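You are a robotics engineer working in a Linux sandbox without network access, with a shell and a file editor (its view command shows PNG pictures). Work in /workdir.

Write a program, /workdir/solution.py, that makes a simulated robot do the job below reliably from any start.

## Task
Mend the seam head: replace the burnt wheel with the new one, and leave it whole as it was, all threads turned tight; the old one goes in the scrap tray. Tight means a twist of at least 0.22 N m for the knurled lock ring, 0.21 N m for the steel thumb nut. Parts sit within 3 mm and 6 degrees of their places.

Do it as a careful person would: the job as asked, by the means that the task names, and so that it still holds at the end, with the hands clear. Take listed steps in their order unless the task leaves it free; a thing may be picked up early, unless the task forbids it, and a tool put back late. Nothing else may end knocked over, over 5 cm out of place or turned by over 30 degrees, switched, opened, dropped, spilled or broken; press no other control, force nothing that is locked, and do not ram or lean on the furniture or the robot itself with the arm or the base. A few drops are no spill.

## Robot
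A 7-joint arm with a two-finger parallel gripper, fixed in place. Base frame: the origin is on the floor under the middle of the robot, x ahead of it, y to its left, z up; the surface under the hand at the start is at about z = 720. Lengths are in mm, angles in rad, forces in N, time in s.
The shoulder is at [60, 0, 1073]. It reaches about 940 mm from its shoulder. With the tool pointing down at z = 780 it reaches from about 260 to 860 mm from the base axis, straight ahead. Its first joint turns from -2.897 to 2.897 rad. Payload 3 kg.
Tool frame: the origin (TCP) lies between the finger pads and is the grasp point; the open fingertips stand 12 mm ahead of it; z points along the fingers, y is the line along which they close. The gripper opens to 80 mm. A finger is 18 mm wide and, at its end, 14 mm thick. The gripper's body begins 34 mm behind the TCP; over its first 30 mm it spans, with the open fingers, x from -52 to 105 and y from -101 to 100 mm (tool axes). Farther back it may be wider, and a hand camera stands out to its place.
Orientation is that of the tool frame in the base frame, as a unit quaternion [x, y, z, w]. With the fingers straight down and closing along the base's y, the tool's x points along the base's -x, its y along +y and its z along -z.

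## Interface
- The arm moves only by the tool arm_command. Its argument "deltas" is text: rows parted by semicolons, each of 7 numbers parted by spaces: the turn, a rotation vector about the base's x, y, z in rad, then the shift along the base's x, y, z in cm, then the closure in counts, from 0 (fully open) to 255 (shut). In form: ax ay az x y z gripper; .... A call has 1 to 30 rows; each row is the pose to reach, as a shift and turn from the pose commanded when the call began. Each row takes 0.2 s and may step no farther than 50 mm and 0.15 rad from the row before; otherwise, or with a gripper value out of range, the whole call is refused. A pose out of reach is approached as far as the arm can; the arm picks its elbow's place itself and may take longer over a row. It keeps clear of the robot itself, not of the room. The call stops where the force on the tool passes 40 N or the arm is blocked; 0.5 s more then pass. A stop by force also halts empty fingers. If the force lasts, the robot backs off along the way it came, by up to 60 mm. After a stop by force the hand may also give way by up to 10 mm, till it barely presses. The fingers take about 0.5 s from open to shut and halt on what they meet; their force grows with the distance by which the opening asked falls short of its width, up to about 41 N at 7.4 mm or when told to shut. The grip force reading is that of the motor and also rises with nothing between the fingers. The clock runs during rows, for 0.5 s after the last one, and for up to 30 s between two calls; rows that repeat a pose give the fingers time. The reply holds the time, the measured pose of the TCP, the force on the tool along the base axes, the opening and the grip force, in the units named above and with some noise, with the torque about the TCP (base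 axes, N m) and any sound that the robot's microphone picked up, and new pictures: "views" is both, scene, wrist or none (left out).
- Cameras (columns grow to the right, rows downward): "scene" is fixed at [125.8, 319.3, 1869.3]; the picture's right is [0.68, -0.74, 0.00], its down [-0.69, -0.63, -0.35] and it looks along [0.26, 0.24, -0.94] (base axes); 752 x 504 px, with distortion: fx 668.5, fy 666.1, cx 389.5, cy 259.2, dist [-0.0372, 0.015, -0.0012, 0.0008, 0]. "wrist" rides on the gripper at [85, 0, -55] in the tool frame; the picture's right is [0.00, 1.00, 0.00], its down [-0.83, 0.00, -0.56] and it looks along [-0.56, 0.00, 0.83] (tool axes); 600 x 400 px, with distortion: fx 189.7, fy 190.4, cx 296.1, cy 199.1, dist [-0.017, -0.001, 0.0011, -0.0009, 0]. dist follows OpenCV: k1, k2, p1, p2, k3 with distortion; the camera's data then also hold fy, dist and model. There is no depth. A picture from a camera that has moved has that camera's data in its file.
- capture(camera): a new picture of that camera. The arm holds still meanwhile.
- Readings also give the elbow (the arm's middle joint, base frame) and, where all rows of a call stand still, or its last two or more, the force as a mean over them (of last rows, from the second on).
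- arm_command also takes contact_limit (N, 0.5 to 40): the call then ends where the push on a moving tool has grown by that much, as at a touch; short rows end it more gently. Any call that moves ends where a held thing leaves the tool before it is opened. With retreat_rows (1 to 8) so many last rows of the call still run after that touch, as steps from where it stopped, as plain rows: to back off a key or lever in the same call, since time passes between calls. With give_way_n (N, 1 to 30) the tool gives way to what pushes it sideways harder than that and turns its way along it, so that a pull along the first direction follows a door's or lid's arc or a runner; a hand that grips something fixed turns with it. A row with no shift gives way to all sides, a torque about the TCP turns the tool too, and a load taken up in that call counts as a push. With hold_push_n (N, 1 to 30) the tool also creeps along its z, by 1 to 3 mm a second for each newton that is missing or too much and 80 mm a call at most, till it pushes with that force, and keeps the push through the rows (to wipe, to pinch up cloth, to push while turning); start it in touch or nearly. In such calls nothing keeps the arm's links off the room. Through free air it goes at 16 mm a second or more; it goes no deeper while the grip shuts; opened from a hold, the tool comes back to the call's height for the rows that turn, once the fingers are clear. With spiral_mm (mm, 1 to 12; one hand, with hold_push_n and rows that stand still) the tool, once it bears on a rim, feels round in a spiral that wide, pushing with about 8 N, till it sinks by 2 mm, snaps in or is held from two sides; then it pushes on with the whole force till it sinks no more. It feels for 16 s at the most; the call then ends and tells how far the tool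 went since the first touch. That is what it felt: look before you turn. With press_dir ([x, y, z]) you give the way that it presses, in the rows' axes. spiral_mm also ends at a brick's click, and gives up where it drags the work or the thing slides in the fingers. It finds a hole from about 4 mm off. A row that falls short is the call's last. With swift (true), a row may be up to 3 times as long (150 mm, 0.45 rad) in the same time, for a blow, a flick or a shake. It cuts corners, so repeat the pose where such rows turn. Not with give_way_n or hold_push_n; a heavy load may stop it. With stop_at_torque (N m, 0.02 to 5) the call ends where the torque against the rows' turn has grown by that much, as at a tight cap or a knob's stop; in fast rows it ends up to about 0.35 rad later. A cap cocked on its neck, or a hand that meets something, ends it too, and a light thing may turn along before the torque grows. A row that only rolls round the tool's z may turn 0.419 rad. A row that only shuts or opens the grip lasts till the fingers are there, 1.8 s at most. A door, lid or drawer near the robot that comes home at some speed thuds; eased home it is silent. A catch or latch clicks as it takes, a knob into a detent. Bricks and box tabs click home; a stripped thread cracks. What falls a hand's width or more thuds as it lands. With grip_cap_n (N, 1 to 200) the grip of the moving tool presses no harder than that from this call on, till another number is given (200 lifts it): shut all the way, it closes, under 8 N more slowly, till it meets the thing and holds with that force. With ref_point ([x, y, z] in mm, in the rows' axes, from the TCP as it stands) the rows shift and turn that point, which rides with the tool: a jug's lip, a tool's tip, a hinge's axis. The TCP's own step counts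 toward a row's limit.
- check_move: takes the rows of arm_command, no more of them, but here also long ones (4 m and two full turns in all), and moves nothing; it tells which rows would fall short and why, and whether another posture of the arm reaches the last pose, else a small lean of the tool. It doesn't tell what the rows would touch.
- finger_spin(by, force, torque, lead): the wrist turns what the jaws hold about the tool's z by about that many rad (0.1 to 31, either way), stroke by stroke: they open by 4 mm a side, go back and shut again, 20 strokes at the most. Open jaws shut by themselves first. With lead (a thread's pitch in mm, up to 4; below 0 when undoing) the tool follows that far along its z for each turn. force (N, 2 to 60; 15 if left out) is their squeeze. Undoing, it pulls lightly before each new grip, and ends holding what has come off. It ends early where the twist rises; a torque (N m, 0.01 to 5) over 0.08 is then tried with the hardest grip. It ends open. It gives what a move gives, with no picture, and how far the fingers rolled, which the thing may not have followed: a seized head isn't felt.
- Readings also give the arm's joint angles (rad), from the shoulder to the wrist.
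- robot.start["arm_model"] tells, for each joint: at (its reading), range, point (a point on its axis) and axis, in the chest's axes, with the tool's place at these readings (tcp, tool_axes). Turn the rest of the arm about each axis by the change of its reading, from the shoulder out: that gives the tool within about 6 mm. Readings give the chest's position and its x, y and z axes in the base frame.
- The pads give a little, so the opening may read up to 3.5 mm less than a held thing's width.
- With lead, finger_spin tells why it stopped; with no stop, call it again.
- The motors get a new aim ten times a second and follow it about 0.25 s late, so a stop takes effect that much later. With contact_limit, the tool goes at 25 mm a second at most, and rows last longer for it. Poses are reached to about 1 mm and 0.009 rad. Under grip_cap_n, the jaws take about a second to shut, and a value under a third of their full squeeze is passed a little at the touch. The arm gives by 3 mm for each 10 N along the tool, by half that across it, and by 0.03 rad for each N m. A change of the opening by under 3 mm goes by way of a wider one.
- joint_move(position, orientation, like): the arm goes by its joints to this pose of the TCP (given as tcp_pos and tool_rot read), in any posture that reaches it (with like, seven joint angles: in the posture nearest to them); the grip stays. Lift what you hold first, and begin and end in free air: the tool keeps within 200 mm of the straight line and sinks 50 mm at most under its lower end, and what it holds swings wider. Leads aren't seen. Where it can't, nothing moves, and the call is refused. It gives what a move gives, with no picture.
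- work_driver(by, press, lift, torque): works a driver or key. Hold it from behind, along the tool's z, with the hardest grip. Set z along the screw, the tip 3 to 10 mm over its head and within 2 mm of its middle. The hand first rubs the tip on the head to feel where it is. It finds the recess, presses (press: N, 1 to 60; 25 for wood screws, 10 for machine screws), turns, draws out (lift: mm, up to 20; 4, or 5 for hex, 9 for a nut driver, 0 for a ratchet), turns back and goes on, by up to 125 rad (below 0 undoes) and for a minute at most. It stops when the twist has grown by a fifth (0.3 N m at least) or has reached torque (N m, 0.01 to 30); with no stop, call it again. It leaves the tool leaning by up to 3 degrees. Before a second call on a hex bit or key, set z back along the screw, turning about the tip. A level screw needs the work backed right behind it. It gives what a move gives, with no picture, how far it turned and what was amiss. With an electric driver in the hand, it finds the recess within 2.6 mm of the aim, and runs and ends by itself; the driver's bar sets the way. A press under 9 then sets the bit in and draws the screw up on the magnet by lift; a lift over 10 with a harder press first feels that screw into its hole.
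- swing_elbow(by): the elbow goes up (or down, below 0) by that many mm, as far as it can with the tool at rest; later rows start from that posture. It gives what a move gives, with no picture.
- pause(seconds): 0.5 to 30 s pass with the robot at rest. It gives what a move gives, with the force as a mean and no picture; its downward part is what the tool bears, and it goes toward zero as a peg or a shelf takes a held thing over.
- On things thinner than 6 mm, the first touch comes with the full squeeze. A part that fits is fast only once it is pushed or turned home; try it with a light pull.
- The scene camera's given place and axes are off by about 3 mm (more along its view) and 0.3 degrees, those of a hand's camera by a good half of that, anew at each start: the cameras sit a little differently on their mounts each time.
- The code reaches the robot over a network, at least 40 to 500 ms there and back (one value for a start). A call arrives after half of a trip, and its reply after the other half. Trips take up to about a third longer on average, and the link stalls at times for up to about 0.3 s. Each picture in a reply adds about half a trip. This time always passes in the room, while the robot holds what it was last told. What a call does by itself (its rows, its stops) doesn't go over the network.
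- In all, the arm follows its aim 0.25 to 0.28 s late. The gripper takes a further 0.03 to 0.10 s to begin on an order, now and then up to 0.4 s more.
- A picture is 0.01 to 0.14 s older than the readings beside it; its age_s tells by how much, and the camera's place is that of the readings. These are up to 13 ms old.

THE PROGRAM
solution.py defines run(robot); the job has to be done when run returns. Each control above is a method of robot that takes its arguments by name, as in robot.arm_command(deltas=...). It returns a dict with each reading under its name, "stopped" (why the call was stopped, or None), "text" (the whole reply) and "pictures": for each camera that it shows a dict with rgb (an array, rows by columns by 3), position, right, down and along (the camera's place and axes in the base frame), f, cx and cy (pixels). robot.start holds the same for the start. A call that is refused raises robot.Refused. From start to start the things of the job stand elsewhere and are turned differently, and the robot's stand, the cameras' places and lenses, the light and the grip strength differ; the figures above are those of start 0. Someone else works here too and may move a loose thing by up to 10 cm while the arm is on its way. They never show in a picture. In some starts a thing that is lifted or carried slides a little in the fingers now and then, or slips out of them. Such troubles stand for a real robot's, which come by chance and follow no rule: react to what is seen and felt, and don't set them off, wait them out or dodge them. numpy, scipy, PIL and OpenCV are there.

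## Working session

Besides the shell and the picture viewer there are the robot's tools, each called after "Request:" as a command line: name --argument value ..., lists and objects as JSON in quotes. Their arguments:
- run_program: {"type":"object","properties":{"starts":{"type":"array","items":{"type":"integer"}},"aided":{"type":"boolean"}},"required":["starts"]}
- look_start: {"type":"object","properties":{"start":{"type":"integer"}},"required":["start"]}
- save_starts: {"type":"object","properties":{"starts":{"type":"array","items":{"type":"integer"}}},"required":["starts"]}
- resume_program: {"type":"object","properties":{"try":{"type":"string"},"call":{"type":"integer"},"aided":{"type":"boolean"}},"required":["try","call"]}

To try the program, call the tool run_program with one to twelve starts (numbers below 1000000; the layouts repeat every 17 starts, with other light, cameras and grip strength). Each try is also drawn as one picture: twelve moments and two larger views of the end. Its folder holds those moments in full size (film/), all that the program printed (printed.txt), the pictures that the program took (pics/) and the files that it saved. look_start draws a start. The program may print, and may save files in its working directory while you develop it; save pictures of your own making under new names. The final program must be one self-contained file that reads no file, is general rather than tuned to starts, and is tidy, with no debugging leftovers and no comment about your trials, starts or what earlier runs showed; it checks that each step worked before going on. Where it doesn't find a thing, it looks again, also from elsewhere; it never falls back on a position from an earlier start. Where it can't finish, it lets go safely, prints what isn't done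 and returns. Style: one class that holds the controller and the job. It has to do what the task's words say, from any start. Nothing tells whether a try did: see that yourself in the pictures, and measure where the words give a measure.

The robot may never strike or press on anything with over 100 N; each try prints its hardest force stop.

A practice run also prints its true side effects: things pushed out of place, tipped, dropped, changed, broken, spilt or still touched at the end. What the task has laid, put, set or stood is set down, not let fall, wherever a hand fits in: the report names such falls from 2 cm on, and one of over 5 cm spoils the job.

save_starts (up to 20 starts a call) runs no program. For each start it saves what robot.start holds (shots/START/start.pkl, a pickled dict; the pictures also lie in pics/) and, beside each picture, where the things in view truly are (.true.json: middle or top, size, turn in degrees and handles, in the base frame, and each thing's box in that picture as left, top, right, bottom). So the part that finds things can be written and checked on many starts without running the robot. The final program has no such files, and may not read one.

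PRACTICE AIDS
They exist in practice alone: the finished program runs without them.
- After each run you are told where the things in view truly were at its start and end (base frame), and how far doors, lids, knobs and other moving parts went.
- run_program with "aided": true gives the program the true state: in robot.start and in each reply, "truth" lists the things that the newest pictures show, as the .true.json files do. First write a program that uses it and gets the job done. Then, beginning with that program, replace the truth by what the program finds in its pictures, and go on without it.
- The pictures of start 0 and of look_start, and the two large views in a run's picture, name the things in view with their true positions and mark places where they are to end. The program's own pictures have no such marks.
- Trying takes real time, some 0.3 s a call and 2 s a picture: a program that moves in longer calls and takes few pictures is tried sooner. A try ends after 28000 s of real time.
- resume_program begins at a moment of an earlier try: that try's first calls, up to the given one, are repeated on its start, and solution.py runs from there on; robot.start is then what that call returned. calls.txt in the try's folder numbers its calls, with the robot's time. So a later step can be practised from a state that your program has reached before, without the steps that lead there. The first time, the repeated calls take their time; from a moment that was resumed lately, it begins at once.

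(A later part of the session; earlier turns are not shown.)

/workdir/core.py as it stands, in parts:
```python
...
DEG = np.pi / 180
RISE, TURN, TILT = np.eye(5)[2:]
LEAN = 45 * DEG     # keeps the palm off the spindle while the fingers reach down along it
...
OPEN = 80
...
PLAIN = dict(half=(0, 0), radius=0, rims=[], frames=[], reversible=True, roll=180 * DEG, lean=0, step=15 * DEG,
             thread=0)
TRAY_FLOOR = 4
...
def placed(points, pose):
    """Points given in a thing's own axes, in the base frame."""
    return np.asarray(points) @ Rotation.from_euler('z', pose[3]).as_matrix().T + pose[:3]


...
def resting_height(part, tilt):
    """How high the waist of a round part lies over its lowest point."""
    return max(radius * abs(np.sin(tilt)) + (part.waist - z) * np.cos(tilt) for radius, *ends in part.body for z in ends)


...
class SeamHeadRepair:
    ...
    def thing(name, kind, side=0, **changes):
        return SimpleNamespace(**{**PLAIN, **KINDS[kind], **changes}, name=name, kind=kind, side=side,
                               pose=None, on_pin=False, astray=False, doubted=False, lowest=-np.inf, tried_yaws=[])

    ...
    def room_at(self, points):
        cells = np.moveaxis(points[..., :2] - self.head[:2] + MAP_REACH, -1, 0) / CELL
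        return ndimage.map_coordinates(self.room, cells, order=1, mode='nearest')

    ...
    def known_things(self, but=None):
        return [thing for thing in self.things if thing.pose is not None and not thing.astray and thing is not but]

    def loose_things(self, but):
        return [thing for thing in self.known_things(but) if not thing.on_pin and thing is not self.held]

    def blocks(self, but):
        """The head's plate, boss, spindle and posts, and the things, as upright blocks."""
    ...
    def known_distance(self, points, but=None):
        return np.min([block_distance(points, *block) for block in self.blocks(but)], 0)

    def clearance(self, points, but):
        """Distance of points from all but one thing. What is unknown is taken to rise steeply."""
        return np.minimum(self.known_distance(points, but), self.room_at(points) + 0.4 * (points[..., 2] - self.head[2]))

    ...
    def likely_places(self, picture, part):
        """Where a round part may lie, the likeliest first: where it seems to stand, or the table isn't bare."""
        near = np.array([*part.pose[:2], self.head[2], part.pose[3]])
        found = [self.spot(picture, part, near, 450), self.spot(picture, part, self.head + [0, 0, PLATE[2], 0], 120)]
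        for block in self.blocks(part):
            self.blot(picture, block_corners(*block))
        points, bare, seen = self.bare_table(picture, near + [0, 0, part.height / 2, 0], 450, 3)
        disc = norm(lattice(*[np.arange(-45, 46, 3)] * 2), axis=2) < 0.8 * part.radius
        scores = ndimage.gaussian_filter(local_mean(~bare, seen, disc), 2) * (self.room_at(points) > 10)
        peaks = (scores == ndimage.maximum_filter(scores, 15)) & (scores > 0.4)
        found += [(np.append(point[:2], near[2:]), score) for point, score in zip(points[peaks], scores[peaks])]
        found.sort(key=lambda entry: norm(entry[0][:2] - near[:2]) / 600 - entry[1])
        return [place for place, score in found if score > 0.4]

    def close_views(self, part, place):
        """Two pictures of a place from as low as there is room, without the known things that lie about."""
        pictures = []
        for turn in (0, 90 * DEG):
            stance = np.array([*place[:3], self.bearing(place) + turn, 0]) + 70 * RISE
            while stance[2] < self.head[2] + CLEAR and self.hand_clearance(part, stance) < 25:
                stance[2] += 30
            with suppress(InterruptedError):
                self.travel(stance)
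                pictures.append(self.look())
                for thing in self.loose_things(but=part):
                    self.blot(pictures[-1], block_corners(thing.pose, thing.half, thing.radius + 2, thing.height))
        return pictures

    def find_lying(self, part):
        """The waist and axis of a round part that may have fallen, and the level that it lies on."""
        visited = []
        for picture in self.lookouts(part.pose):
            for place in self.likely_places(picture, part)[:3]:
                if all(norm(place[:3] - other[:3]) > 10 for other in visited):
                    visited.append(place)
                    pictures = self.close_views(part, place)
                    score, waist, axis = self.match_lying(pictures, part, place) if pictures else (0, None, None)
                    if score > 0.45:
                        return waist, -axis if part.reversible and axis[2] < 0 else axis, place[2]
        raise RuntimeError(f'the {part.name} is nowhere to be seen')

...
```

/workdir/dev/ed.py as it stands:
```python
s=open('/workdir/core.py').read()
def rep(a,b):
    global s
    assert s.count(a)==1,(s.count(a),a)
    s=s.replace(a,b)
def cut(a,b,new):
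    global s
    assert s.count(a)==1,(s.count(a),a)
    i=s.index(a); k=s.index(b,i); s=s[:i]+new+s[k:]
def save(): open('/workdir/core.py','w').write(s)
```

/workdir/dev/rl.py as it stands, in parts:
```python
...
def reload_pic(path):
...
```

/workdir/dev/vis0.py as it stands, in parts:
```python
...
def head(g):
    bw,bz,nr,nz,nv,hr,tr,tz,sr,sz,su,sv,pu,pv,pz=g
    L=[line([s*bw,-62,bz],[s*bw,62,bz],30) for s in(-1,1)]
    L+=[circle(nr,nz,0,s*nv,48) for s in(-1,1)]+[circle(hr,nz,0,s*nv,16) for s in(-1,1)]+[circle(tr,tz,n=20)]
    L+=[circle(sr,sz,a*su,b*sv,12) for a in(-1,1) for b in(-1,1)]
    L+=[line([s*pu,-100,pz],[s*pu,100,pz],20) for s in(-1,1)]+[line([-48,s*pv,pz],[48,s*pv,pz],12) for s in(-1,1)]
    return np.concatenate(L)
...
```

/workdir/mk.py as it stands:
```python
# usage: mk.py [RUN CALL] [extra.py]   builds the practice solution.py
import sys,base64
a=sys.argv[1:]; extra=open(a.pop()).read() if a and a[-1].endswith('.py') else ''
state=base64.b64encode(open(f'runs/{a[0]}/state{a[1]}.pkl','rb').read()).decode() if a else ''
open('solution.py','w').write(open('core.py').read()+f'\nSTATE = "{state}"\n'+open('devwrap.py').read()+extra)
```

```bash
cd /workdir && cat > /tmp/e2.py <<'EOF'
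exec(open('/workdir/dev/ed.py').read())
rep("RISE, TURN, TILT = np.eye(5)[2:]", "RISE, TURN = np.eye(5)[2:4]")
rep("             thread=0)", "             gap=OPEN, thread=0)")
rep('''        return [thing for thing in self.things if thing.pose is not None and not thing.astray and thing is not but]

    def loose_things(self, but):
        return [thing for thing in self.known_things(but) if not thing.on_pin and thing is not self.held]
''','''        return [thing for thing in self.things
                if not (thing.pose is None or thing.astray or thing is but or thing is self.held)]

    def loose_things(self, but):
        return [thing for thing in self.known_things(but) if not thing.on_pin]
''')
rep('''    return max(radius * abs(np.sin(tilt)) + (part.waist - z) * np.cos(tilt) for radius, *ends in part.body for z in ends)''',
'''    return max(radius * abs(np.sin(tilt)) + (part.waist - z) * np.cos(tilt)
               for radius, *ends in part.body for z in ends)''')
rep('''        return np.minimum(self.known_distance(points, but), self.room_at(points) + 0.4 * (points[..., 2] - self.head[2]))''',
'''        unknown = self.room_at(points) + 0.4 * (points[..., 2] - self.head[2])
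        return np.minimum(self.known_distance(points, but), unknown)''')
save()
EOF
python /tmp/e2.py; cat > dev/t5.py <<'EOF'
exec(open('/workdir/dev/rl.py').read())
import time
for n,k,c,tilt in [(2,5,[439,240,735],152),(7,6,[459,270,729],0),(12,3,[454,313,732],180),(17,5,[438,269,740],134),(22,6,[499,232,734],90),(27,2,[533,67,727],180),(32,5,[459,264,734],90),(39,3,[501,120,736],90),(44,5,[458,387,734],90),(49,2,[458,150,740],90),(54,3,[463,181,736],90),(59,1,[342,287,724],0),(64,0,[457,184,744],90)]:
  T0=reload_pic(f'runs/021_start3/p{n-1:02d}.pkl')[2]+reload_pic(f'runs/021_start3/p{n:02d}.pkl')[2]
  for m in (n,n-1):
    j,pic,T=reload_pic(f'runs/021_start3/p{m:02d}.pkl'); part=j.stack[k]; j.held=None
    if not hasattr(j,'table_tint'): j.table_tint=None
    for o in (0,1,2,3,5,6):
        if o!=k:
            x=[x for x in T0 if x['name'].split()[-2:]==j.stack[o].name.split()[-2:] and norm(np.array(x['centre'])-c)>5]
            if x: j.stack[o].pose=np.array([*x[0]['centre'][:2],j.head[2],0])
    part.astray=True; part.pose=np.append(placed([-190,20,170],j.head),0)
    t=time.time(); P=j.likely_places(pic,part)
    print(m,part.kind,tilt,[int(norm(p[:2]-c[:2])) for p in P],f'{time.time()-t:.1f}s')
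EOF
python dev/t5.py
```

```text
2 nut 152 [3, 4, 178, 343, 317, 379, 403] 0.9s
1 nut 152 [32, 29, 29, 27, 27, 25, 29, 25, 22, 27, 23, 21, 26, 29, 22, 19, 25, 27, 30, 21, 18, 24, 27, 30, 32, 20, 17, 23, 26, 35, 29, 32, 20, 38, 17, 23, 26, 35, 29, 41, 32, 38, 20, 17, 23, 26, 35, 44, 29, 41, 38, 32, 21, 18, 24, 44, 47, 35, 27, 41, 30, 38, 33, 47, 44, 50, 22, 35, 19, 25, 41, 27, 30, 38, 47, 50, 33, 44, 53, 41, 36, 23, 21, 26, 29, 50, 47, 53, 31, 39, 44, 56, 34, 42, 37, 50, 53, 25, 47, 56, 23, 27, 30, 40, 45, 59, 33, 35, 53, 50, 56, 43, 38, 48, 59, 27, 25, 29, 32, 46, 62, 41, 34, 53, 56, 51, 59, 37, 44, 48, 62, 39, 56, 29, 46, 65, 27, 31, 54, 59, 42, 33, 51, 62, 36, 38, 45, 49, 65, 57, 59, 41, 54, 62, 47, 68, 31, 29, 33, 43, 52, 65, 35, 38, 50, 68, 46, 60, 40, 57, 62, 55, 65, 42, 49, 71, 53, 68, 45, 33, 32, 35, 37, 60, 63, 58, 65, 39, 51, 71, 47, 42, 56, 68, 44, 50, 74, 54, 71, 63, 61, 66, 47, 36, 59, 68, 34, 38, 40, 53, 74, 42, 49, 57, 71, 44, 64, 66, 55, 74, 46, 52, 62, 69, 77, 60, 71, 48, 38, 37, 40, 54, 77, 42, 58, 74, 51, 44, 67, 65, 69, 46, 63, 72, 57, 77, 53, 80, 48, 61, 74, 50, 56, 67, 70, 80, 59, 77, 41, 40, 43, 65, 72, 44, 53, 46, 64, 74, 48, 58, 80, 55, 62, 77, 83, 50, 70, 68, 73, 52, 66, 75, 61, 80, 57, 83, 44, 42, 45, 65, 77, 47, 54, 48, 60, 83, 63, 80, 50, 71, 73, 57, 86, 69, 75, 52, 68, 78, 62, 83, 54, 59, 86, 66, 80, 46, 45, 48, 56, 74, 49, 72, 76, 62, 86, 51, 65, 83, 70, 78, 53, 59, 89, 69, 81, 55, 64, 86, 61, 68, 83, 89, 56, 75, 77, 73, 79, 49, 59, 72, 81, 48, 50, 66, 86, 52, 63, 89, 53, 70, 84, 61, 92, 55, 78, 57, 66, 76, 80, 89, 69, 86, 74, 82, 63, 92, 59, 73, 84, 68, 89, 61, 95, 52, 65, 92, 51, 53, 54, 72, 87, 56, 79, 81, 63, 77, 83, 95, 57, 68, 76, 85, 92, 71, 89, 59, 65, 95, 74, 87, 61, 99, 70, 92, 82, 80, 83, 63, 67, 73, 90, 95, 98, 55, 53, 56, 78, 86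, 57, 58, 65, 77, 88, 98, 60, 72, 92, 69, 95, 62, 76, 90, 102, 67, 98, 83, 84, 63, 81, 86, 102, 72, 95, 75, 93, 80, 88, 69, 98, 65, 101, 57, 56, 58, 78, 91, 60, 61, 67, 101, 106, 74, 95, 71, 98, 63, 85, 105, 77, 93, 84, 87, 82, 89, 64, 105, 69, 101, 81, 91, 66, 74, 98, 105, 77, 96, 71, 101, 80, 94, 68, 104, 60, 86, 88, 111, 59, 61, 110, 112, 62, 76, 85, 90, 98, 110, 113, 69, 104, 64, 73, 79, 96, 101, 109, 114, 84, 92, 65, 108, 115, 71, 82, 94, 104, 67, 108, 116, 78, 99, 76, 101, 68, 108, 117, 81, 97, 89, 73, 88, 91, 104, 70, 86, 93, 107, 118, 78, 101, 63, 85, 95, 114, 62, 64, 81, 99, 113, 115, 65, 113, 116, 72, 76, 104, 107, 120, 66, 112, 117, 84, 97, 68, 111, 118, 74, 107, 121, 69, 80, 90, 92, 102, 111, 119, 78, 104, 89, 94, 83, 100, 71, 111, 120, 88, 96, 76, 107, 123, 72, 87, 98, 110, 121, 80, 104, 83, 102, 78, 66, 117, 77, 79, 65, 67, 78, 107, 124, 116, 118, 74, 110, 122, 76, 80, 68, 86, 100, 115, 119, 93, 75, 82, 69, 92, 95, 115, 119, 90, 97, 74, 83, 70, 114, 120, 82, 105, 76, 110, 124, 80, 85, 103, 107, 126, 74, 85, 72, 89, 99, 114, 122, 73, 86, 73, 114, 123, 78, 88, 101, 110, 125, 84, 105, 73, 88, 75, 82, 107, 127, 113, 124, 94, 96, 93, 98, 87, 103, 80, 110, 127, 81, 69, 120, 80, 82, 72, 90, 68, 70, 77, 92, 100, 113, 125, 119, 121, 79, 83, 71, 118, 121, 78, 84, 72, 118, 122, 84, 91, 102, 108, 129, 77, 86, 73, 87, 105, 117, 123, 72, 92, 78, 113, 126, 82, 110, 128, 77, 87, 74, 117, 124, 90, 104, 97, 76, 89, 76, 96, 99, 117, 125, 72, 94, 80, 113, 128, 86, 94, 101, 108, 131, 84, 110, 130, 76, 91, 77, 89, 106, 116, 127, 93, 102, 72, 82, 113, 129, 75, 92, 79, 116, 128, 84, 72, 123, 83, 85, 71, 72, 92, 104, 122, 123, 82, 86, 73, 121, 124, 86, 111, 131, 89, 108, 132, 81, 87, 75, 121, 125, 80, 89, 75, 94, 72, 76, 81, 84, 98, 100, 113, 131, 116, 129, 120, 126, 92, 107, 97, 102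, 79, 90, 77, 120, 127, 96, 103, 75, 83, 116, 130, 79, 92, 79, 88, 111, 133, 120, 128, 95, 105, 73, 86, 91, 109, 134, 113, 132, 79, 93, 80, 119, 129, 75, 84, 94, 107, 116, 132, 101, 78, 95, 82, 119, 131, 100, 103, 86, 74, 91, 111, 135, 126, 85, 87, 73, 74, 75, 88, 114, 134, 125, 126, 84, 89, 76, 98, 104, 124, 127, 84, 90, 77, 93, 110, 136, 124, 128, 75, 86, 116, 133, 78, 83, 97, 106, 119, 132, 83, 91, 79, 123, 129, 82, 93, 80, 123, 130, 96, 108, 74, 90, 114, 135, 78, 85, 93, 112, 136, 119, 133, 82, 94, 81, 123, 131, 76, 88, 116, 135, 102, 104, 96, 110, 138, 82, 96, 83, 101, 105, 122, 132, 78, 87, 119, 135, 100, 107, 93, 114, 137, 81, 76, 84, 90, 117, 136, 122, 133, 95, 113, 138, 89, 77, 99, 109, 128, 88, 90, 77, 78, 128, 87, 91, 79, 78, 89, 119, 136, 87, 93, 80, 81, 86, 122, 135, 86, 94, 81, 98, 111, 140, 77, 92, 117, 138, 85, 95, 83, 95, 105, 115, 139, 104, 107, 81, 87, 122, 136, 79, 91, 102, 108, 119, 137, 85, 97, 84, 98, 113, 140, 101, 110, 85, 85, 81, 89, 122, 137, 95, 117, 140, 101, 112, 142, 79, 93, 97, 115, 141, 120, 139, 84, 87, 92, 80, 91, 93, 79, 81, 90, 94, 81, 82, 91, 100, 114, 142, 122, 139, 106, 108, 90, 95, 83, 105, 109, 84, 88, 89, 97, 84, 97, 104, 111, 118, 141, 79, 95, 120, 141, 88, 85, 99, 116, 142, 84, 82, 90, 93, 103, 113, 144, 122, 140, 88, 87, 102, 115, 144, 88, 88, 97, 120, 142, 84, 92, 99, 118, 143, 82, 95, 109, 123, 142, 108, 111, 87, 89, 107, 112, 102, 117, 144, 95, 84, 83, 93, 94, 96, 82, 84, 106, 114, 146, 93, 97, 85, 87, 91, 92, 98, 86, 99, 121, 144, 82, 97, 123, 143, 105, 116, 146, 92, 87, 101, 119, 145, 91, 85, 88, 95, 87, 92, 104, 118, 146, 91, 89, 110, 112, 109, 113, 99, 123, 145, 101, 121, 145, 87, 94, 108, 115, 148, 90, 91, 85, 97, 104, 120, 147, 107, 117, 148, 90, 92, 87, 96, 98, 86, 97, 99, 85, 87, 101, 107, 119, 148, 124, 146, 96, 100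, 88, 90, 85, 93, 99, 103, 122, 147, 95, 89, 113, 95, 90, 112, 114, 88, 98, 106, 121, 148, 111, 116, 150, 94, 90, 91, 95, 110, 118, 150, 94, 92, 103, 124, 148, 101, 106, 123, 149, 90, 97, 109, 119, 150, 88, 99, 93, 93, 93, 95, 108, 121, 150, 90, 98, 114, 116, 103, 105, 113, 117, 152, 125, 150, 101, 88, 89, 101, 100, 88, 90, 99, 93, 90, 96, 112, 119, 152, 98, 91, 108, 123, 151, 98, 92, 111, 120, 152, 91, 100, 93, 98, 97, 94, 105, 103, 111, 122, 152, 108, 126, 151, 97, 95, 93, 91, 99, 102, 117, 96, 96, 116, 118, 154, 110, 124, 153, 115, 120, 154, 96, 97, 105, 107, 114, 122, 154, 93, 101, 91, 104, 110, 126, 153, 92, 113, 123, 154, 91, 93, 96, 99, 102, 93, 101, 94, 93, 102, 101, 95, 113, 125, 155, 107, 96, 100, 100, 96, 106, 110, 119, 120, 156, 117, 121, 156, 100, 97, 116, 123, 156, 94, 104, 112, 127, 96, 102, 99, 99, 116, 124, 156, 109, 108, 99, 100, 96, 103, 115, 126, 157, 112, 94, 106, 99, 95, 101, 94, 95, 121, 120, 122, 158, 96, 114, 128, 96, 97, 105, 119, 124, 158, 110, 112, 104, 98, 99, 103, 108, 118, 125, 158, 103, 99, 114, 117, 127, 158, 103, 97, 100, 107, 99, 104, 102, 101, 112, 117, 129, 110, 114, 123, 124, 160, 99, 106, 102, 103, 122, 125, 160, 97, 108, 121, 127, 160, 116, 102, 104, 98, 97, 98, 120, 128, 160, 99, 112, 99, 107, 114, 100, 110, 101, 116, 102, 105, 119, 130, 106, 102, 100, 109, 106, 103, 125, 163, 119, 102, 107, 124, 126, 162, 114, 123, 128, 162, 112, 116, 105, 104, 122, 129, 163, 102, 100, 108, 111, 118, 105, 105, 122, 131, 116, 105, 107, 114, 101, 102, 100, 101, 110, 121, 102, 118, 113, 103, 127, 165, 128, 165, 105, 108, 104, 126, 129, 165, 120, 125, 131, 109, 105, 103, 112, 116, 109, 105, 106, 109, 118, 124, 132, 114, 108, 107, 120, 123, 103, 113, 105, 111, 108, 108, 118, 123, 129, 116, 128, 131, 120, 108, 109, 127, 132, 105, 112, 104, 103, 104, 115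, 105, 126, 133, 106, 122, 108, 111, 107, 126, 106, 114, 108, 118, 120, 108, 112, 117, 109, 125, 122, 110, 131, 132, 106, 116, 130, 133, 108, 114, 125, 129, 135, 111, 120, 119, 122, 128, 112, 108, 115, 117, 124, 107, 128, 106, 107, 108, 109, 113, 109, 122, 121, 109, 117, 127, 133, 110, 124, 132, 135, 119, 131, 136, 115, 111, 131, 127, 109, 112, 118, 116, 130, 123, 124, 121, 114, 126, 129, 118, 120, 115, 135, 136, 109, 109, 110, 134, 137, 109, 111, 129, 124, 112, 116, 123, 133, 126, 112, 119, 132, 122, 113, 117, 129, 114, 132, 121, 125, 115, 127, 119, 123, 131, 129, 137, 116, 136, 139, 136, 122, 120, 135, 118, 131, 127, 112, 112, 113, 125, 129, 134, 111, 114, 119, 114, 122, 115, 124, 131, 134, 116, 120, 117, 139, 140, 129, 127, 138, 123, 133, 131, 137, 118, 121, 137, 119, 133, 125, 123, 136, 120, 131, 115, 115, 116, 135, 133, 114, 117, 121, 124, 142, 114, 117, 141, 118, 140, 119, 135, 123, 139, 120, 133, 126, 138, 121, 124, 135, 138, 122, 125, 143, 137, 123, 142, 135, 141, 118, 118, 119, 124, 117, 120, 127, 141, 117, 120, 137, 117, 121, 140, 125, 122, 123, 137, 140, 127, 124, 145, 144, 125, 139, 143, 128, 126, 143, 139, 121, 142, 121, 122, 127, 120, 122, 120, 123, 120, 124, 128, 142, 125, 146, 146, 126, 129, 145, 141, 127, 144, 128, 131, 129, 144, 130, 148, 124, 124, 125, 123, 125, 144, 123, 126, 147, 127, 131, 147, 128, 128, 146, 132, 129, 146, 130, 133, 150, 131, 149, 132, 127, 127, 128, 149, 126, 128, 126, 129, 130, 134, 148, 130, 131, 135, 132, 152, 133, 136, 151, 134, 150, 135, 130, 130, 131, 129, 131, 132, 133, 136, 133, 153, 134, 138, 153, 135, 136, 139, 137, 138, 133, 133, 134, 134, 155, 135, 139, 135, 136, 137, 140, 138, 142, 139, 140, 141, 136, 137, 137, 138, 142, 138, 139, 143, 140, 141, 144, 142, 143, 144, 139, 140, 140, 141, 145, 141, 142, 146, 143, 144, 147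, 145, 145, 146, 142, 143, 148, 144, 144, 145, 149, 146, 147, 150, 147, 148, 149, 146, 150, 147, 147, 148, 151, 149, 149, 153, 150, 151, 152, 149, 153, 149, 150, 151, 154, 152, 152, 155, 153, 154, 155, 156, 152, 153, 154, 157, 154, 155, 158, 156, 157, 158, 159, 156, 160, 157, 157, 161, 158, 159, 160, 161, 162, 163, 164, 161, 162, 163, 164, 164, 165, 166, 167, 168, 169, 280, 199, 196, 389, 392, 276] 0.9s
7 nut 0 [0, 0, 179, 317, 294, 349, 291, 372] 0.9s
6 nut 0 [13, 38, 40, 41, 42, 42, 43, 44, 44, 45, 46, 47, 47, 47, 47, 48, 49, 49, 49, 49, 50, 51, 51, 51, 51, 51, 52, 52, 53, 53, 53, 53, 53, 54, 54, 55, 55, 55, 55, 56, 56, 56, 56, 57, 57, 57, 57, 58, 57, 58, 58, 59, 59, 59, 59, 59, 59, 60, 60, 60, 61, 61, 61, 61, 62, 62, 62, 62, 62, 62, 62, 63, 63, 63, 64, 64, 64, 64, 64, 64, 64, 64, 65, 65, 66, 66, 66, 66, 66, 66, 66, 66, 66, 67, 67, 67, 67, 67, 67, 68, 68, 68, 68, 68, 68, 68, 68, 68, 69, 69, 69, 70, 70, 70, 70, 70, 70, 70, 70, 70, 70, 71, 71, 71, 71, 71, 71, 71, 71, 72, 72, 72, 72, 72, 72, 72, 72, 72, 72, 72, 72, 73, 73, 73, 73, 73, 73, 74, 74, 74, 74, 74, 74, 74, 74, 74, 74, 75, 75, 75, 75, 75, 75, 75, 75, 75, 75, 75, 75, 76, 76, 76, 76, 76, 76, 76, 76, 76, 76, 76, 77, 77, 77, 77, 77, 77, 77, 78, 78, 78, 78, 78, 78, 78, 78, 78, 78, 78, 78, 78, 78, 78, 79, 79, 79, 79, 79, 79, 79, 79, 79, 79, 79, 80, 80, 80, 80, 80, 80, 80, 81, 81, 80, 81, 81, 81, 81, 81, 81, 81, 81, 81, 81, 81, 81, 81, 82, 82, 82, 82, 82, 82, 82, 82, 82, 82, 82, 82, 83, 83, 83, 83, 83, 83, 83, 83, 83, 83, 83, 83, 83, 84, 83, 84, 84, 84, 84, 84, 84, 84, 84, 84, 84, 84, 84, 84, 85, 84, 85, 85, 85, 85, 85, 85, 85, 85, 85, 85, 85, 85, 86, 86, 86, 86, 86, 86, 86, 86, 86, 86, 86, 86, 86, 87, 87, 87, 87, 87, 87, 87, 87, 87, 87, 87, 87, 87, 87, 87, 87, 87, 87, 87, 87, 87, 87, 87, 87, 87, 87, 88, 87, 88, 88, 88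, 88, 88, 88, 88, 88, 88, 88, 89, 88, 89, 88, 89, 89, 89, 89, 89, 89, 89, 89, 89, 89, 89, 89, 89, 89, 90, 90, 90, 90, 90, 90, 90, 90, 90, 90, 90, 90, 90, 90, 90, 90, 90, 90, 90, 90, 90, 90, 90, 91, 91, 90, 91, 91, 91, 91, 91, 91, 91, 91, 91, 91, 91, 91, 91, 91, 91, 91, 91, 92, 91, 92, 92, 92, 92, 92, 92, 92, 92, 92, 92, 92, 92, 92, 93, 92, 93, 92, 93, 93, 92, 92, 93, 93, 93, 93, 93, 93, 93, 93, 93, 93, 92, 92, 93, 93, 93, 93, 93, 93, 92, 92, 93, 93, 93, 93, 93, 94, 94, 93, 93, 93, 94, 94, 94, 94, 94, 94, 94, 94, 94, 94, 94, 94, 93, 93, 94, 94, 94, 94, 94, 94, 94, 94, 95, 95, 95, 95, 95, 95, 95, 95, 95, 94, 95, 95, 95, 95, 95, 95, 95, 95, 96, 96, 96, 96, 96, 96, 96, 95, 96, 96, 95, 95, 95, 96, 96, 96, 96, 96, 96, 96, 96, 96, 95, 95, 96, 96, 96, 95, 95, 96, 96, 96, 96, 96, 97, 97, 96, 96, 96, 96, 97, 97, 97, 97, 96, 97, 97, 97, 97, 97, 97, 96, 96, 97, 97, 97, 97, 97, 97, 97, 97, 98, 98, 98, 98, 97, 97, 98, 98, 98, 98, 98, 98, 98, 98, 98, 98, 97, 98, 98, 98, 98, 98, 98, 98, 98, 98, 99, 99, 98, 99, 99, 99, 98, 99, 99, 98, 98, 99, 99, 99, 99, 99, 99, 98, 98, 99, 99, 99, 99, 99, 99, 99, 99, 99, 98, 98, 99, 99, 99, 99, 99, 99, 99, 99, 99, 99, 100, 100, 100, 100, 100, 100, 100, 100, 100, 100, 100, 100, 99, 100, 100, 100, 100, 100, 100, 100, 101, 100, 100, 100, 100, 101, 100, 101, 101, 101, 101, 100, 101, 101, 101, 101, 101, 101, 100, 101, 101, 101, 101, 101, 101, 101, 101, 101, 102, 101, 102, 102, 102, 102, 102, 101, 102, 102, 102, 102, 102, 101, 101, 101, 102, 102, 102, 102, 102, 102, 102, 101, 101, 102, 102, 102, 102, 102, 101, 101, 102, 102, 102, 102, 102, 102, 102, 102, 102, 102, 102, 102, 102, 103, 103, 103, 102, 102, 103, 103, 102, 103, 103, 103, 103, 103, 102, 103, 103, 103, 103, 103, 103, 103, 103, 103, 103, 103, 103, 104, 104, 103, 103, 104, 104, 104, 104, 104, 104, 104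, 103, 104, 104, 104, 104, 104, 103, 104, 104, 104, 104, 104, 104, 104, 105, 105, 104, 104, 104, 105, 105, 105, 105, 105, 105, 105, 105, 104, 105, 105, 105, 105, 104, 104, 105, 105, 105, 104, 104, 105, 104, 105, 105, 105, 104, 105, 105, 105, 105, 105, 105, 105, 105, 106, 106, 105, 106, 106, 106, 105, 105, 106, 106, 106, 106, 106, 106, 106, 105, 106, 106, 106, 106, 106, 106, 106, 106, 106, 106, 106, 106, 106, 106, 107, 107, 106, 107, 106, 107, 107, 107, 106, 107, 107, 107, 107, 107, 107, 107, 107, 107, 107, 107, 107, 107, 107, 107, 107, 107, 108, 107, 108, 108, 107, 107, 108, 108, 108, 108, 108, 108, 108, 108, 108, 107, 108, 108, 108, 107, 108, 108, 108, 108, 108, 109, 109, 109, 109, 108, 108, 109, 109, 108, 109, 108, 109, 109, 109, 108, 108, 109, 109, 109, 109, 109, 109, 109, 109, 109, 110, 110, 110, 109, 109, 110, 110, 110, 110, 109, 110, 109, 110, 110, 110, 109, 110, 110, 110, 110, 110, 110, 110, 110, 110, 111, 110, 110, 111, 111, 110, 111, 111, 110, 111, 111, 111, 111, 111, 110, 111, 110, 111, 110, 110, 111, 111, 111, 111, 111, 111, 111, 111, 111, 112, 111, 111, 111, 111, 111, 112, 112, 111, 111, 112, 112, 111, 112, 112, 112, 112, 112, 112, 112, 112, 112, 112, 112, 112, 113, 113, 112, 113, 113, 113, 112, 113, 113, 113, 113, 112, 113, 112, 113, 112, 113, 113, 113, 113, 113, 113, 113, 113, 113, 114, 114, 113, 114, 114, 114, 114, 114, 114, 114, 114, 114, 113, 113, 113, 114, 114, 114, 114, 114, 113, 114, 114, 114, 114, 114, 115, 114, 115, 115, 115, 115, 115, 115, 115, 114, 114, 115, 115, 115, 115, 115, 114, 115, 115, 115, 115, 115, 115, 115, 115, 116, 116, 116, 115, 115, 116, 116, 116, 115, 116, 115, 116, 116, 116, 116, 116, 116, 116, 116, 117, 117, 116, 116, 116, 117, 117, 117, 117, 117, 117, 116, 117, 117, 117, 117, 116, 117, 117, 117, 117, 117, 117, 117, 117, 117, 117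, 117, 118, 117, 117, 117, 117, 118, 117, 118, 117, 118, 117, 118, 118, 118, 118, 117, 118, 118, 118, 117, 118, 118, 118, 118, 118, 119, 118, 119, 119, 119, 119, 119, 119, 119, 119, 119, 119, 119, 119, 119, 119, 119, 119, 119, 119, 119, 119, 119, 119, 119, 120, 120, 120, 120, 120, 120, 120, 120, 120, 119, 120, 120, 120, 120, 120, 120, 120, 121, 121, 120, 121, 120, 120, 120, 120, 121, 121, 121, 121, 121, 121, 121, 121, 121, 121, 121, 121, 121, 121, 121, 121, 121, 121, 121, 121, 121, 122, 122, 122, 121, 122, 121, 122, 121, 122, 122, 122, 122, 122, 122, 122, 122, 122, 122, 123, 123, 123, 123, 123, 123, 123, 123, 123, 123, 123, 122, 123, 123, 123, 123, 123, 123, 123, 123, 123, 123, 123, 123, 123, 123, 124, 124, 124, 124, 124, 124, 124, 124, 123, 124, 124, 124, 124, 124, 124, 125, 125, 125, 124, 125, 125, 125, 125, 125, 124, 125, 124, 125, 125, 125, 125, 124, 125, 125, 125, 125, 125, 125, 126, 126, 126, 126, 126, 126, 126, 125, 126, 126, 125, 125, 126, 126, 126, 126, 126, 126, 126, 126, 126, 126, 127, 127, 126, 127, 127, 127, 127, 127, 126, 127, 127, 127, 127, 127, 127, 127, 127, 127, 127, 127, 127, 127, 128, 128, 128, 127, 127, 128, 128, 128, 128, 128, 128, 128, 129, 128, 128, 129, 129, 129, 128, 129, 129, 129, 129, 129, 129, 128, 129, 129, 129, 129, 129, 129, 129, 129, 129, 129, 129, 130, 130, 130, 130, 129, 129, 130, 129, 130, 129, 130, 130, 130, 130, 130, 129, 130, 130, 130, 131, 130, 131, 130, 131, 131, 131, 131, 131, 131, 131, 131, 131, 131, 132, 131, 131, 132, 132, 131, 132, 132, 131, 132, 132, 132, 132, 132, 132, 132, 132, 132, 132, 132, 132, 132, 133, 132, 132, 133, 133, 132, 132, 133, 133, 133, 133, 133, 133, 134, 134, 133, 134, 134, 134, 133, 134, 134, 134, 134, 133, 134, 134, 133, 134, 134, 134, 134, 134, 134, 134, 135, 135, 135, 135, 135, 135, 135, 135, 135, 135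, 135, 135, 135, 135, 135, 135, 136, 135, 136, 136, 136, 135, 136, 136, 136, 136, 136, 136, 136, 136, 136, 136, 136, 137, 136, 137, 137, 136, 137, 137, 137, 137, 137, 137, 137, 137, 138, 138, 138, 138, 138, 138, 138, 138, 138, 138, 138, 137, 138, 138, 138, 138, 138, 138, 138, 139, 138, 138, 138, 139, 139, 139, 139, 139, 139, 139, 139, 139, 139, 139, 140, 140, 140, 140, 140, 140, 140, 140, 140, 140, 140, 140, 140, 141, 141, 140, 141, 141, 141, 141, 141, 141, 141, 141, 141, 141, 141, 141, 141, 141, 141, 142, 142, 142, 142, 142, 141, 142, 142, 142, 142, 142, 142, 142, 142, 143, 143, 143, 143, 143, 143, 143, 143, 144, 144, 144, 144, 144, 144, 144, 144, 144, 144, 144, 144, 144, 144, 144, 144, 145, 144, 145, 145, 145, 145, 145, 145, 145, 145, 146, 146, 146, 146, 146, 146, 146, 146, 147, 147, 147, 147, 147, 147, 147, 147, 147, 147, 147, 147, 147, 147, 147, 147, 147, 148, 148, 148, 148, 148, 148, 149, 149, 149, 149, 149, 149, 149, 150, 150, 150, 150, 150, 150, 150, 150, 150, 150, 150, 150, 150, 150, 151, 151, 151, 151, 151, 151, 151, 152, 152, 152, 152, 152, 153, 153, 153, 153, 153, 153, 153, 153, 153, 153, 153, 153, 153, 154, 153, 154, 154, 154, 154, 155, 155, 155, 155, 155, 155, 156, 156, 156, 156, 156, 156, 156, 156, 156, 156, 156, 156, 157, 157, 157, 157, 157, 158, 158, 158, 158, 159, 159, 159, 159, 159, 159, 159, 159, 159, 160, 160, 160, 160, 160, 160, 160, 161, 161, 162, 162, 162, 162, 162, 162, 162, 162, 162, 163, 163, 163, 163, 163, 164, 164, 165, 165, 165, 165, 165, 165, 165, 166, 166, 166, 166, 166, 167, 167, 168, 168, 168, 168, 168, 168, 169, 169, 169, 169, 169, 170, 170, 171, 171, 171, 171, 171, 171, 172, 172, 172, 172, 173, 173, 174, 174, 174, 174, 174, 175, 175, 175, 175, 176, 176, 177, 177, 177, 177, 177, 178, 178, 178, 178, 179, 179, 180, 180, 180, 180, 181, 181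, 181, 181, 182, 182, 183, 183, 183, 183, 184, 184, 184, 185, 185, 186, 186, 186, 187, 187, 187, 188, 188, 189, 189, 190, 190, 190, 191, 191, 191, 192, 193, 193, 194, 194, 194, 195, 196, 197, 197, 198, 199, 265, 443, 166, 163, 255] 1.0s
< truncated lines 5-24 >
...187, 193, 163, 191, 182, 170, 188, 154, 194, 147, 195, 168, 190, 162, 193, 150, 196, 132, 157, 195, 129, 134, 137, 166, 192, 140, 186, 188, 152, 185, 190, 196, 143, 160, 171, 191, 195, 164, 194, 145, 155, 197, 169, 193, 148, 198, 162, 196, 189, 187, 191, 151, 158, 167, 195, 198, 199, 133, 131, 136, 186, 174, 192, 139, 141, 154, 172, 194, 199, 144, 165, 197, 161, 198, 147, 170, 196, 156, 200, 190, 192, 149, 189, 177, 193, 201, 164, 199, 168, 198, 175, 195, 159, 201, 152, 202, 135, 132, 137, 173, 197, 140, 143, 155, 202, 166, 200, 162, 201, 145, 193, 171, 199, 191, 195, 190, 178, 196, 148, 157, 203, 176, 198, 151, 165, 202, 204, 169, 201, 160, 203, 174, 200, 153, 205, 136, 194, 196, 134, 139, 141, 167, 193, 181, 197, 203, 156, 205, 144, 163, 172, 202, 204, 33, 191, 179, 199, 147, 159, 177, 201, 206, 149, 170, 204, 166, 205, 152, 207, 175, 203, 197, 161, 195, 184, 198, 206, 155, 194, 182, 200, 207, 169, 206, 138, 193, 180, 202, 135, 140, 173, 205, 143, 157, 164, 207, 208, 145, 178, 204, 148, 160, 209, 151, 171, 198, 186, 200, 207, 167, 208, 197, 184, 201, 176, 205, 153, 210, 195, 182, 203, 163, 209, 156, 194, 180, 205, 210, 170, 209, 174, 207, 139, 137, 142, 165, 210, 159, 211, 144, 179, 206, 201, 189, 147, 199, 187, 202, 198, 185, 204, 150, 172, 209, 161, 212, 168, 177, 208, 211, 152, 197, 183, 206, 155, 213, 164, 196, 181, 207, 212, 175, 210, 157, 171, 211, 213, 202, 190, 204, 192, 201, 188, 205, 180, 209, 167, 213, 141, 139, 144, 160, 199, 186, 207, 214, 136, 146, 149, 174, 198, 184, 209, 212, 151, 178, 211, 163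, 215, 169, 214, 154, 197, 182, 210, 205, 193, 156, 203, 191, 206, 195, 216, 165, 215, 176, 202, 189, 208, 213, 172, 214, 159, 181, 212, 216, 201, 187, 210, 168, 216, 161, 217, 143, 140, 145, 200, 185, 211, 138, 148, 175, 215, 179, 214, 150, 153, 164, 171, 206, 194, 208, 196, 217, 217, 199, 184, 213, 205, 192, 209, 198, 155, 203, 190, 211, 167, 218, 158, 178, 216, 219, 202, 188, 212, 173, 182, 215, 217, 160, 219, 169, 201, 186, 214, 219, 209, 197, 163, 220, 207, 195, 210, 199, 144, 180, 217, 142, 147, 176, 218, 140, 149, 206, 193, 212, 201, 137, 152, 200, 185, 216, 172, 219, 166, 205, 191, 213, 220, 154, 157, 204, 189, 215, 179, 219, 168, 183, 218, 221, 159, 222, 175, 220, 210, 198, 212, 200, 203, 187, 217, 162, 209, 196, 213, 202, 222, 171, 222, 208, 194, 215, 204, 182, 220, 164, 177, 221, 223, 202, 186, 219, 146, 206, 192, 216, 144, 149, 141, 151, 173, 222, 139, 154, 167, 223, 137, 156, 205, 190, 218, 180, 222, 158, 213, 200, 221, 211, 199, 214, 203, 170, 224, 176, 210, 197, 216, 205, 223, 161, 204, 220, 225, 209, 195, 217, 207, 164, 225, 172, 225, 223, 208, 193, 219, 179, 203, 222, 224, 166, 226, 148, 146, 150, 143, 153, 175, 207, 221, 225, 214, 201, 216, 203, 141, 155, 213, 199, 217, 205, 169, 226, 139, 158, 212, 198, 219, 208, 224, 225, 136, 160, 206, 223, 171, 178, 210, 196, 220, 210, 226, 227, 134, 163, 209, 222, 165, 226, 174, 228, 205, 224, 180, 217, 204, 227, 215, 202, 218, 206, 168, 214, 200, 220, 208, 208, 224, 150, 176, 228, 148, 152, 213, 199, 221, 210, 145, 155, 170, 143, 157, 226, 228, 212, 223, 213, 141, 159, 207, 225, 138, 162, 179, 229, 173, 211, 225, 136, 164, 218, 205, 220, 207, 217, 203, 221, 209, 228, 207, 227, 175, 216, 201, 223, 211, 134, 167, 230, 210, 226, 215, 224, 213, 132, 169, 178, 152, 149, 154, 213, 226, 216, 229, 147, 156, 130, 172, 209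, 228, 230, 145, 159, 221, 208, 143, 161, 220, 206, 222, 210, 180, 212, 227, 218, 204, 224, 212, 128, 141, 164, 174, 217, 225, 214, 138, 166, 208, 230, 231, 212, 229, 126, 177, 216, 227, 216, 136, 169, 134, 171, 215, 229, 218, 124, 179, 222, 209, 224, 211, 232, 211, 221, 207, 225, 213, 231, 154, 151, 156, 132, 149, 158, 173, 220, 226, 215, 147, 161, 214, 230, 145, 163, 219, 228, 217, 122, 182, 130, 176, 143, 165, 210, 233, 218, 230, 213, 232, 140, 168, 120, 128, 178, 225, 212, 138, 170, 224, 210, 226, 214, 217, 231, 222, 228, 216, 136, 173, 212, 221, 229, 218, 234, 126, 181, 118, 216, 233, 156, 220, 231, 153, 158, 134, 175, 151, 160, 149, 163, 124, 147, 165, 219, 232, 212, 132, 178, 116, 145, 167, 215, 226, 213, 228, 215, 235, 225, 229, 217, 143, 170, 224, 230, 219, 122, 218, 234, 130, 180, 141, 172, 223, 232, 214, 115, 139, 174, 128, 222, 234, 217, 236, 121, 137, 158, 177, 155, 160, 229, 216, 228, 230, 217, 153, 162, 221, 235, 127, 151, 164, 226, 232, 219, 113, 213, 217, 149, 167, 119, 135, 179, 225, 233, 147, 169, 220, 237, 224, 235, 125, 145, 171, 133, 182, 111, 143, 174, 216, 223, 236, 117, 219, 230, 232, 218, 131, 141, 176, 229, 233, 220, 123, 228, 234, 222, 238, 139, 179, 160, 158, 162, 227, 236, 115, 155, 164, 110, 129, 218, 153, 166, 121, 151, 169, 222, 137, 181, 226, 237, 149, 171, 127, 147, 173, 233, 225, 239, 135, 232, 234, 114, 231, 236, 108, 120, 221, 145, 176, 229, 237, 125, 133, 224, 143, 178, 228, 239, 112, 118, 141, 180, 162, 131, 160, 164, 227, 240, 107, 157, 166, 223, 124, 155, 168, 234, 236, 139, 153, 171, 233, 237, 227, 232, 238, 151, 173, 130, 116, 111, 137, 149, 175, 231, 240, 122, 105, 147, 178, 226, 230, 241, 128, 136, 145, 180, 115, 229, 237, 120, 236, 238, 109, 143, 235, 240, 134, 164, 126, 162, 166, 160, 168, 234, 241, 104, 158, 170, 228, 142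, 155, 173, 232, 243, 132, 119, 153, 175, 113, 125, 140, 151, 177, 232, 108, 150, 179, 238, 240, 130, 237, 241, 138, 231, 236, 242, 117, 148, 112, 123, 235, 244, 146, 136, 107, 129, 166, 234, 164, 168, 162, 170, 160, 172, 144, 116, 158, 175, 121, 134, 233, 241, 111, 156, 177, 240, 242, 127, 239, 244, 142, 154, 238, 245, 105, 232, 133, 152, 140, 237, 120, 115, 126, 150, 109, 236, 131, 139, 148, 242, 244, 168, 166, 170, 241, 245, 164, 172, 235, 119, 124, 146, 162, 174, 240, 246, 113, 137, 160, 177, 239, 130, 158, 108, 145, 156, 238, 135, 123, 117, 154, 143, 128, 237, 112, 245, 152, 244, 246, 243, 248, 134, 141, 242, 107, 151, 121, 170, 116, 127, 168, 172, 241, 166, 174, 149, 164, 177, 140, 111, 132, 162, 240, 160, 147, 158, 247, 248, 120, 125, 245, 249, 106, 138, 239, 115, 244, 157, 131, 145, 243, 155, 110, 136, 144, 242, 153, 172, 170, 174, 241, 114, 168, 177, 151, 249, 166, 248, 250, 165, 247, 109, 163, 149, 246, 161, 245, 159, 244, 157, 251, 252, 155, 249, 248, 2, 175, 173, 171, 247, 169, 167, 246, 165, 246, 253, 252, 251, 250, 249, 248, 173, 255, 254, 253, 252, 251, 250, 256, 255, 254, 253, 252, 258, 257, 256, 255, 254, 259, 258, 257, 256, 261, 260, 259, 262, 261, 264, 166, 383] 1.0s
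64 flange 90 [24, 131, 347, 313, 418, 390] 1.0s
63 flange 90 [40, 38, 37, 38, 38, 39, 40, 41, 35, 34, 35, 43, 35, 36, 37, 44, 39, 46, 32, 31, 32, 40, 33, 33, 48, 42, 35, 36, 43, 49, 37, 29, 28, 29, 30, 31, 45, 39, 32, 51, 33, 41, 47, 35, 26, 54, 25, 26, 27, 43, 28, 37, 49, 29, 45, 31, 39, 56, 51, 33, 41, 47, 34, 58, 54, 43, 37, 49, 39, 60, 45, 56, 52, 41, 48, 63, 58, 54, 43, 50, 46, 61, 65, 57, 53, 48, 63, 59, 68, 55, 51, 62, 66, 58, 70, 54, 64, 60, 68, 56, 73, 63, 67, 59, 71, 55, 75, 66, 62, 70, 58, 74, 78, 64, 68, 60, 72, 76, 80, 67, 84, 63, 71, 59, 75, 79, 89, 83, 66, 70, 62, 74, 93, 87, 98, 78, 82, 104, 91, 97, 86, 69, 65, 73, 102, 61, 77, 110, 95, 81, 90, 101, 108, 84, 107, 68, 72, 94, 99, 64, 76, 88, 114, 79, 105, 83, 112, 98, 92, 103, 111, 87, 71, 67, 75, 63, 78, 96, 109, 91, 102, 82, 117, 86, 108, 95, 101, 115, 70, 74, 66, 77, 90, 106, 63, 81, 113, 85, 99, 94, 108, 112, 105, 89, 73, 69, 77, 119, 106, 110, 66, 80, 98, 103, 93, 117, 62, 84, 104, 109, 116, 88, 102, 97, 110, 103, 72, 76, 107, 114, 92, 69, 79, 65, 83, 109, 113, 101, 122, 87, 101, 96, 106, 120, 107, 91, 111, 75, 118, 72, 79, 99, 100, 105, 68, 82, 94, 106, 110, 113, 65, 86, 117, 90, 99, 103, 111, 98, 115, 124, 104, 109, 75, 78, 94, 71, 82, 122, 110, 114, 68, 85, 98, 102, 103, 107, 121, 97, 65, 89, 108, 113, 115, 119, 93, 102, 106, 97, 78, 101, 74, 81, 114, 118, 107, 71, 85, 111, 96, 127, 68, 88, 125, 112, 117, 100, 105, 65, 92, 106, 96, 100, 110, 124, 111, 96, 115, 77, 81, 74, 84, 118, 122, 99, 71, 88, 104, 104, 109, 95, 99, 116, 110, 68, 91, 114, 121, 65, 95, 103, 108, 115, 119, 98, 103, 108, 80, 113, 77, 84, 74, 87, 94, 98, 114, 118, 71, 91, 120, 102, 107, 107, 112, 68, 94, 97, 102, 112, 117, 119, 93, 65, 98, 80, 83, 77, 87, 106, 111, 101, 106, 118, 74, 90, 111, 116, 97, 101, 71, 93, 116, 105, 92, 68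, 97, 110, 179, 110, 100, 105, 114, 83, 80, 86, 115, 96, 66, 101, 77, 90, 74, 93, 104, 109, 109, 113, 99, 104, 120, 92, 71, 96, 114, 95, 69, 100, 119, 83, 86, 108, 112, 103, 80, 89, 108, 113, 77, 93, 99, 66, 104, 91, 74, 96, 118, 107, 112, 112, 95, 72, 99, 102, 107, 117, 86, 83, 89, 98, 69, 103, 80, 92, 111, 106, 77, 96, 111, 116, 102, 67, 106, 94, 75, 99, 98, 72, 102, 110, 114, 105, 86, 89, 110, 83, 92, 80, 95, 119, 101, 70, 106, 78, 99, 109, 114, 97, 75, 102, 105, 68, 109, 118, 89, 86, 92, 100, 73, 105, 83, 95, 113, 108, 117, 81, 98, 104, 71, 109, 78, 102, 112, 100, 76, 105, 116, 108, 69, 89, 92, 86, 95, 121, 84, 98, 103, 73, 108, 81, 101, 116, 111, 120, 107, 71, 79, 105, 92, 103, 76, 108, 89, 95, 115, 87, 98, 119, 110, 70, 84, 101, 106, 74, 82, 104, 114, 118, 79, 108, 110, 72, 123, 92, 95, 90, 98, 106, 77, 87, 101, 118, 113, 71, 84, 104, 122, 109, 75, 82, 107, 117, 80, 95, 121, 92, 98, 113, 73, 90, 101, 87, 104, 109, 78, 85, 107, 121, 116, 72, 125, 83, 112, 76, 95, 98, 93, 101, 81, 90, 104, 120, 124, 116, 75, 88, 107, 112, 79, 86, 119, 73, 123, 84, 98, 115, 77, 96, 101, 128, 93, 104, 91, 107, 82, 89, 123, 119, 76, 127, 115, 80, 87, 99, 101, 96, 104, 85, 122, 75, 126, 94, 107, 118, 79, 92, 131, 83, 90, 126, 122, 77, 130, 88, 118, 81, 102, 99, 104, 97, 107, 95, 86, 125, 76, 129, 121, 80, 92, 84, 90, 102, 105, 125, 79, 100, 107, 89, 121, 83, 97, 95, 87, 93, 78, 124, 81, 91, 85, 105, 103, 108, 100, 90, 98, 80, 124, 84, 96, 88, 94, 80, 83, 106, 108, 92, 103, 87, 101, 99, 91, 82, 97, 79, 86, 89, 95, 109, 106, 104, 85, 94, 81, 102, 88, 100, 92, 98, 84, 87, 81, 109, 96, 91, 107, 105, 103, 95, 86, 83, 90, 101, 93, 99, 110, 85, 108, 89, 98, 83, 106, 92, 104, 96, 102, 88, 85, 91, 100, 95, 111, 108, 107, 99, 90, 87, 94, 85, 105, 97, 103, 90, 93, 87, 111, 101, 96, 109, 85, 108, 100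, 92, 89, 106, 95, 87, 99, 104, 112, 92, 95, 103, 110, 89, 98, 109, 87, 102, 107, 94, 91, 97, 105, 89, 100, 113, 111, 87, 104, 96, 93, 99, 110, 91, 103, 108, 89, 96, 99, 93, 107, 114, 102, 91, 112, 106, 111, 98, 89, 95, 101, 93, 109, 105, 91, 115, 98, 100, 108, 95, 104, 114, 90, 93, 107, 112, 100, 97, 103, 92, 111, 95, 106, 116, 94, 110, 102, 100, 115, 105, 97, 109, 92, 114, 96, 102, 105, 100, 112, 94, 108, 98, 118, 111, 116, 96, 104, 102, 93, 107, 100, 115, 110, 95, 98, 114, 104, 107, 102, 110, 119, 97, 100, 94, 113, 118, 106, 104, 109, 98, 96, 116, 102, 112, 97, 100, 115, 108, 106, 120, 111, 95, 104, 99, 119, 114, 102, 97, 94, 108, 111, 118, 106, 101, 114, 98, 96, 104, 93, 117, 122, 94, 97, 103, 100, 110, 108, 94, 113, 106, 120, 98, 95, 116, 102, 104, 96, 100, 119, 110, 113, 124, 108, 97, 115, 103, 101, 106, 98, 119, 123, 112, 96, 105, 100, 110, 115, 103, 122, 97, 108, 118, 101, 98, 104, 107, 121, 126, 99, 115, 112, 102, 117, 110, 100, 106, 125, 120, 109, 104, 101, 114, 117, 124, 112, 107, 102, 105, 120, 111, 100, 123, 104, 127, 101, 107, 109, 117, 114, 119, 102, 105, 113, 126, 122, 103, 108, 111, 106, 125, 104, 117, 119, 130, 115, 122, 110, 108, 105, 113, 129, 125, 106, 119, 112, 109, 104, 117, 121, 128, 115, 124, 105, 108, 111, 106, 113, 127, 131, 109, 121, 119, 123, 107, 117, 112, 130, 126, 110, 115, 108, 121, 129, 123, 109, 119, 114, 112, 134, 126, 117, 108, 110, 129, 133, 113, 116, 108, 123, 121, 125, 112, 132, 119, 109, 128, 115, 118, 113, 111, 131, 123, 125, 121, 128, 117, 112, 114, 119, 130, 113, 116, 118, 125, 123, 127, 111, 114, 121, 130, 112, 117, 120, 116, 127, 113, 125, 130, 123, 119, 114, 117, 122, 116, 127, 121, 125, 118, 124, 117, 115, 120, 122, 127, 118, 116, 126, 122, 120, 124, 117, 118, 123, 121, 126, 120, 123, 125, 121, 119, 124, 122, 120, 126, 121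, 124, 122, 125, 124, 360, 258, 439] 1.0s
```

View /workdir/runs/021_start3/p44.png

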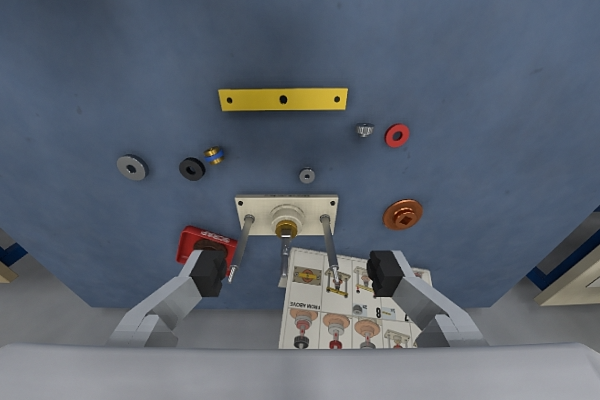

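```bash
cd /workdir && cat > /tmp/e3.py <<'EOF'
exec(open('/workdir/dev/ed.py').read())
cut("        peaks = (scores == ndimage.maximum_filter", "    def close_views", '''        scores *= 1 - norm(points[..., :2] - near[:2], axis=2) / 900
        for _ in range(3):
            best = np.unravel_index(scores.argmax(), scores.shape)
            found.append((np.append(points[best][:2], near[2:]), scores[best]))
            scores[norm(points - points[best], axis=2) < 40] = 0
        return [place for place, score in sorted(found, key=lambda entry: -entry[1]) if score > 0.35]

''')
rep('''            for place in self.likely_places(picture, part)[:3]:
''','''            for place in self.likely_places(picture, part)[:3] if picture['wrist'] else []:
''')
save()
EOF
python /tmp/e3.py; sed -i 's/for m in (n,n-1)/for m in (n,)/; s/for p in P\]/for p in P[:5]]/' dev/t5.py; python dev/t5.py | cut -c1-150 | head -20
```

```text
2 nut 152 [3, 4, 178, 343, 47] 1.0s
7 nut 0 [0, 0, 179, 317, 76] 0.9s
12 swivel 180 [0, 1, 43, 230, 315] 0.8s
17 nut 134 [5, 2, 89, 226, 49] 1.0s
22 nut 90 [2, 379, 73, 89, 149] 0.9s
27 ring 180 [1, 1, 216, 270] 1.0s
32 nut 90 [3, 216, 58, 159, 318] 0.9s
39 swivel 90 [3, 149, 256, 142, 345] 0.9s
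44 nut 90 [3, 294, 145, 54, 314] 0.8s
49 ring 90 [10, 192, 32, 239] 1.0s
54 swivel 90 [3, 97, 182, 171, 343] 0.9s
59 washer 0 [0, 1, 120] 0.9s
64 flange 90 [24, 131] 0.9s
```

```bash
cd /workdir && python - <<'EOF'
exec(open('/workdir/dev/ed.py').read())
rep("near + [0, 0, part.height / 2, 0], 450, 3)","near + [0, 0, 14, 0], 450, 3)")
save()
EOF
python dev/t5.py | cut -c1-100 | head -20; python mk.py; cp core.py dev/core_022.py; cat lg; nproc
```

```text
2 nut 152 [3, 4, 332, 379, 178] 1.1s
7 nut 0 [0, 0, 317, 294, 179] 1.0s
12 swivel 180 [0, 43, 1, 230, 315] 1.0s
17 nut 134 [5, 2, 337, 315, 226] 0.9s
22 nut 90 [2, 379, 289, 259, 149] 0.9s
27 ring 180 [1, 2, 359, 216] 0.9s
32 nut 90 [0, 318, 216, 295, 159] 1.0s
39 swivel 90 [3, 149, 256, 142, 345] 0.9s
44 nut 90 [1, 314, 312, 294, 145] 1.0s
49 ring 90 [7, 363, 324, 192] 1.1s
54 swivel 90 [2, 98, 182, 171, 343] 1.0s
59 washer 0 [0, 1, 117, 429] 1.0s
64 flange 90 [26, 347, 313] 1.0s
#!/bin/bash
# usage: lg run from to  (call numbers)
awk -v a=$2 -v b=$3 '/^[0-9]/{n=$1} n>=a && n<=b' runs/$1/log.txt | sed 's/  */ /g; s/np.float64//g; s/\[ /[/g; s/, /,/g; s/stopped in row/ST/; s/: the force on the tool.*//' | cut -c1-${4:-200}
2
```

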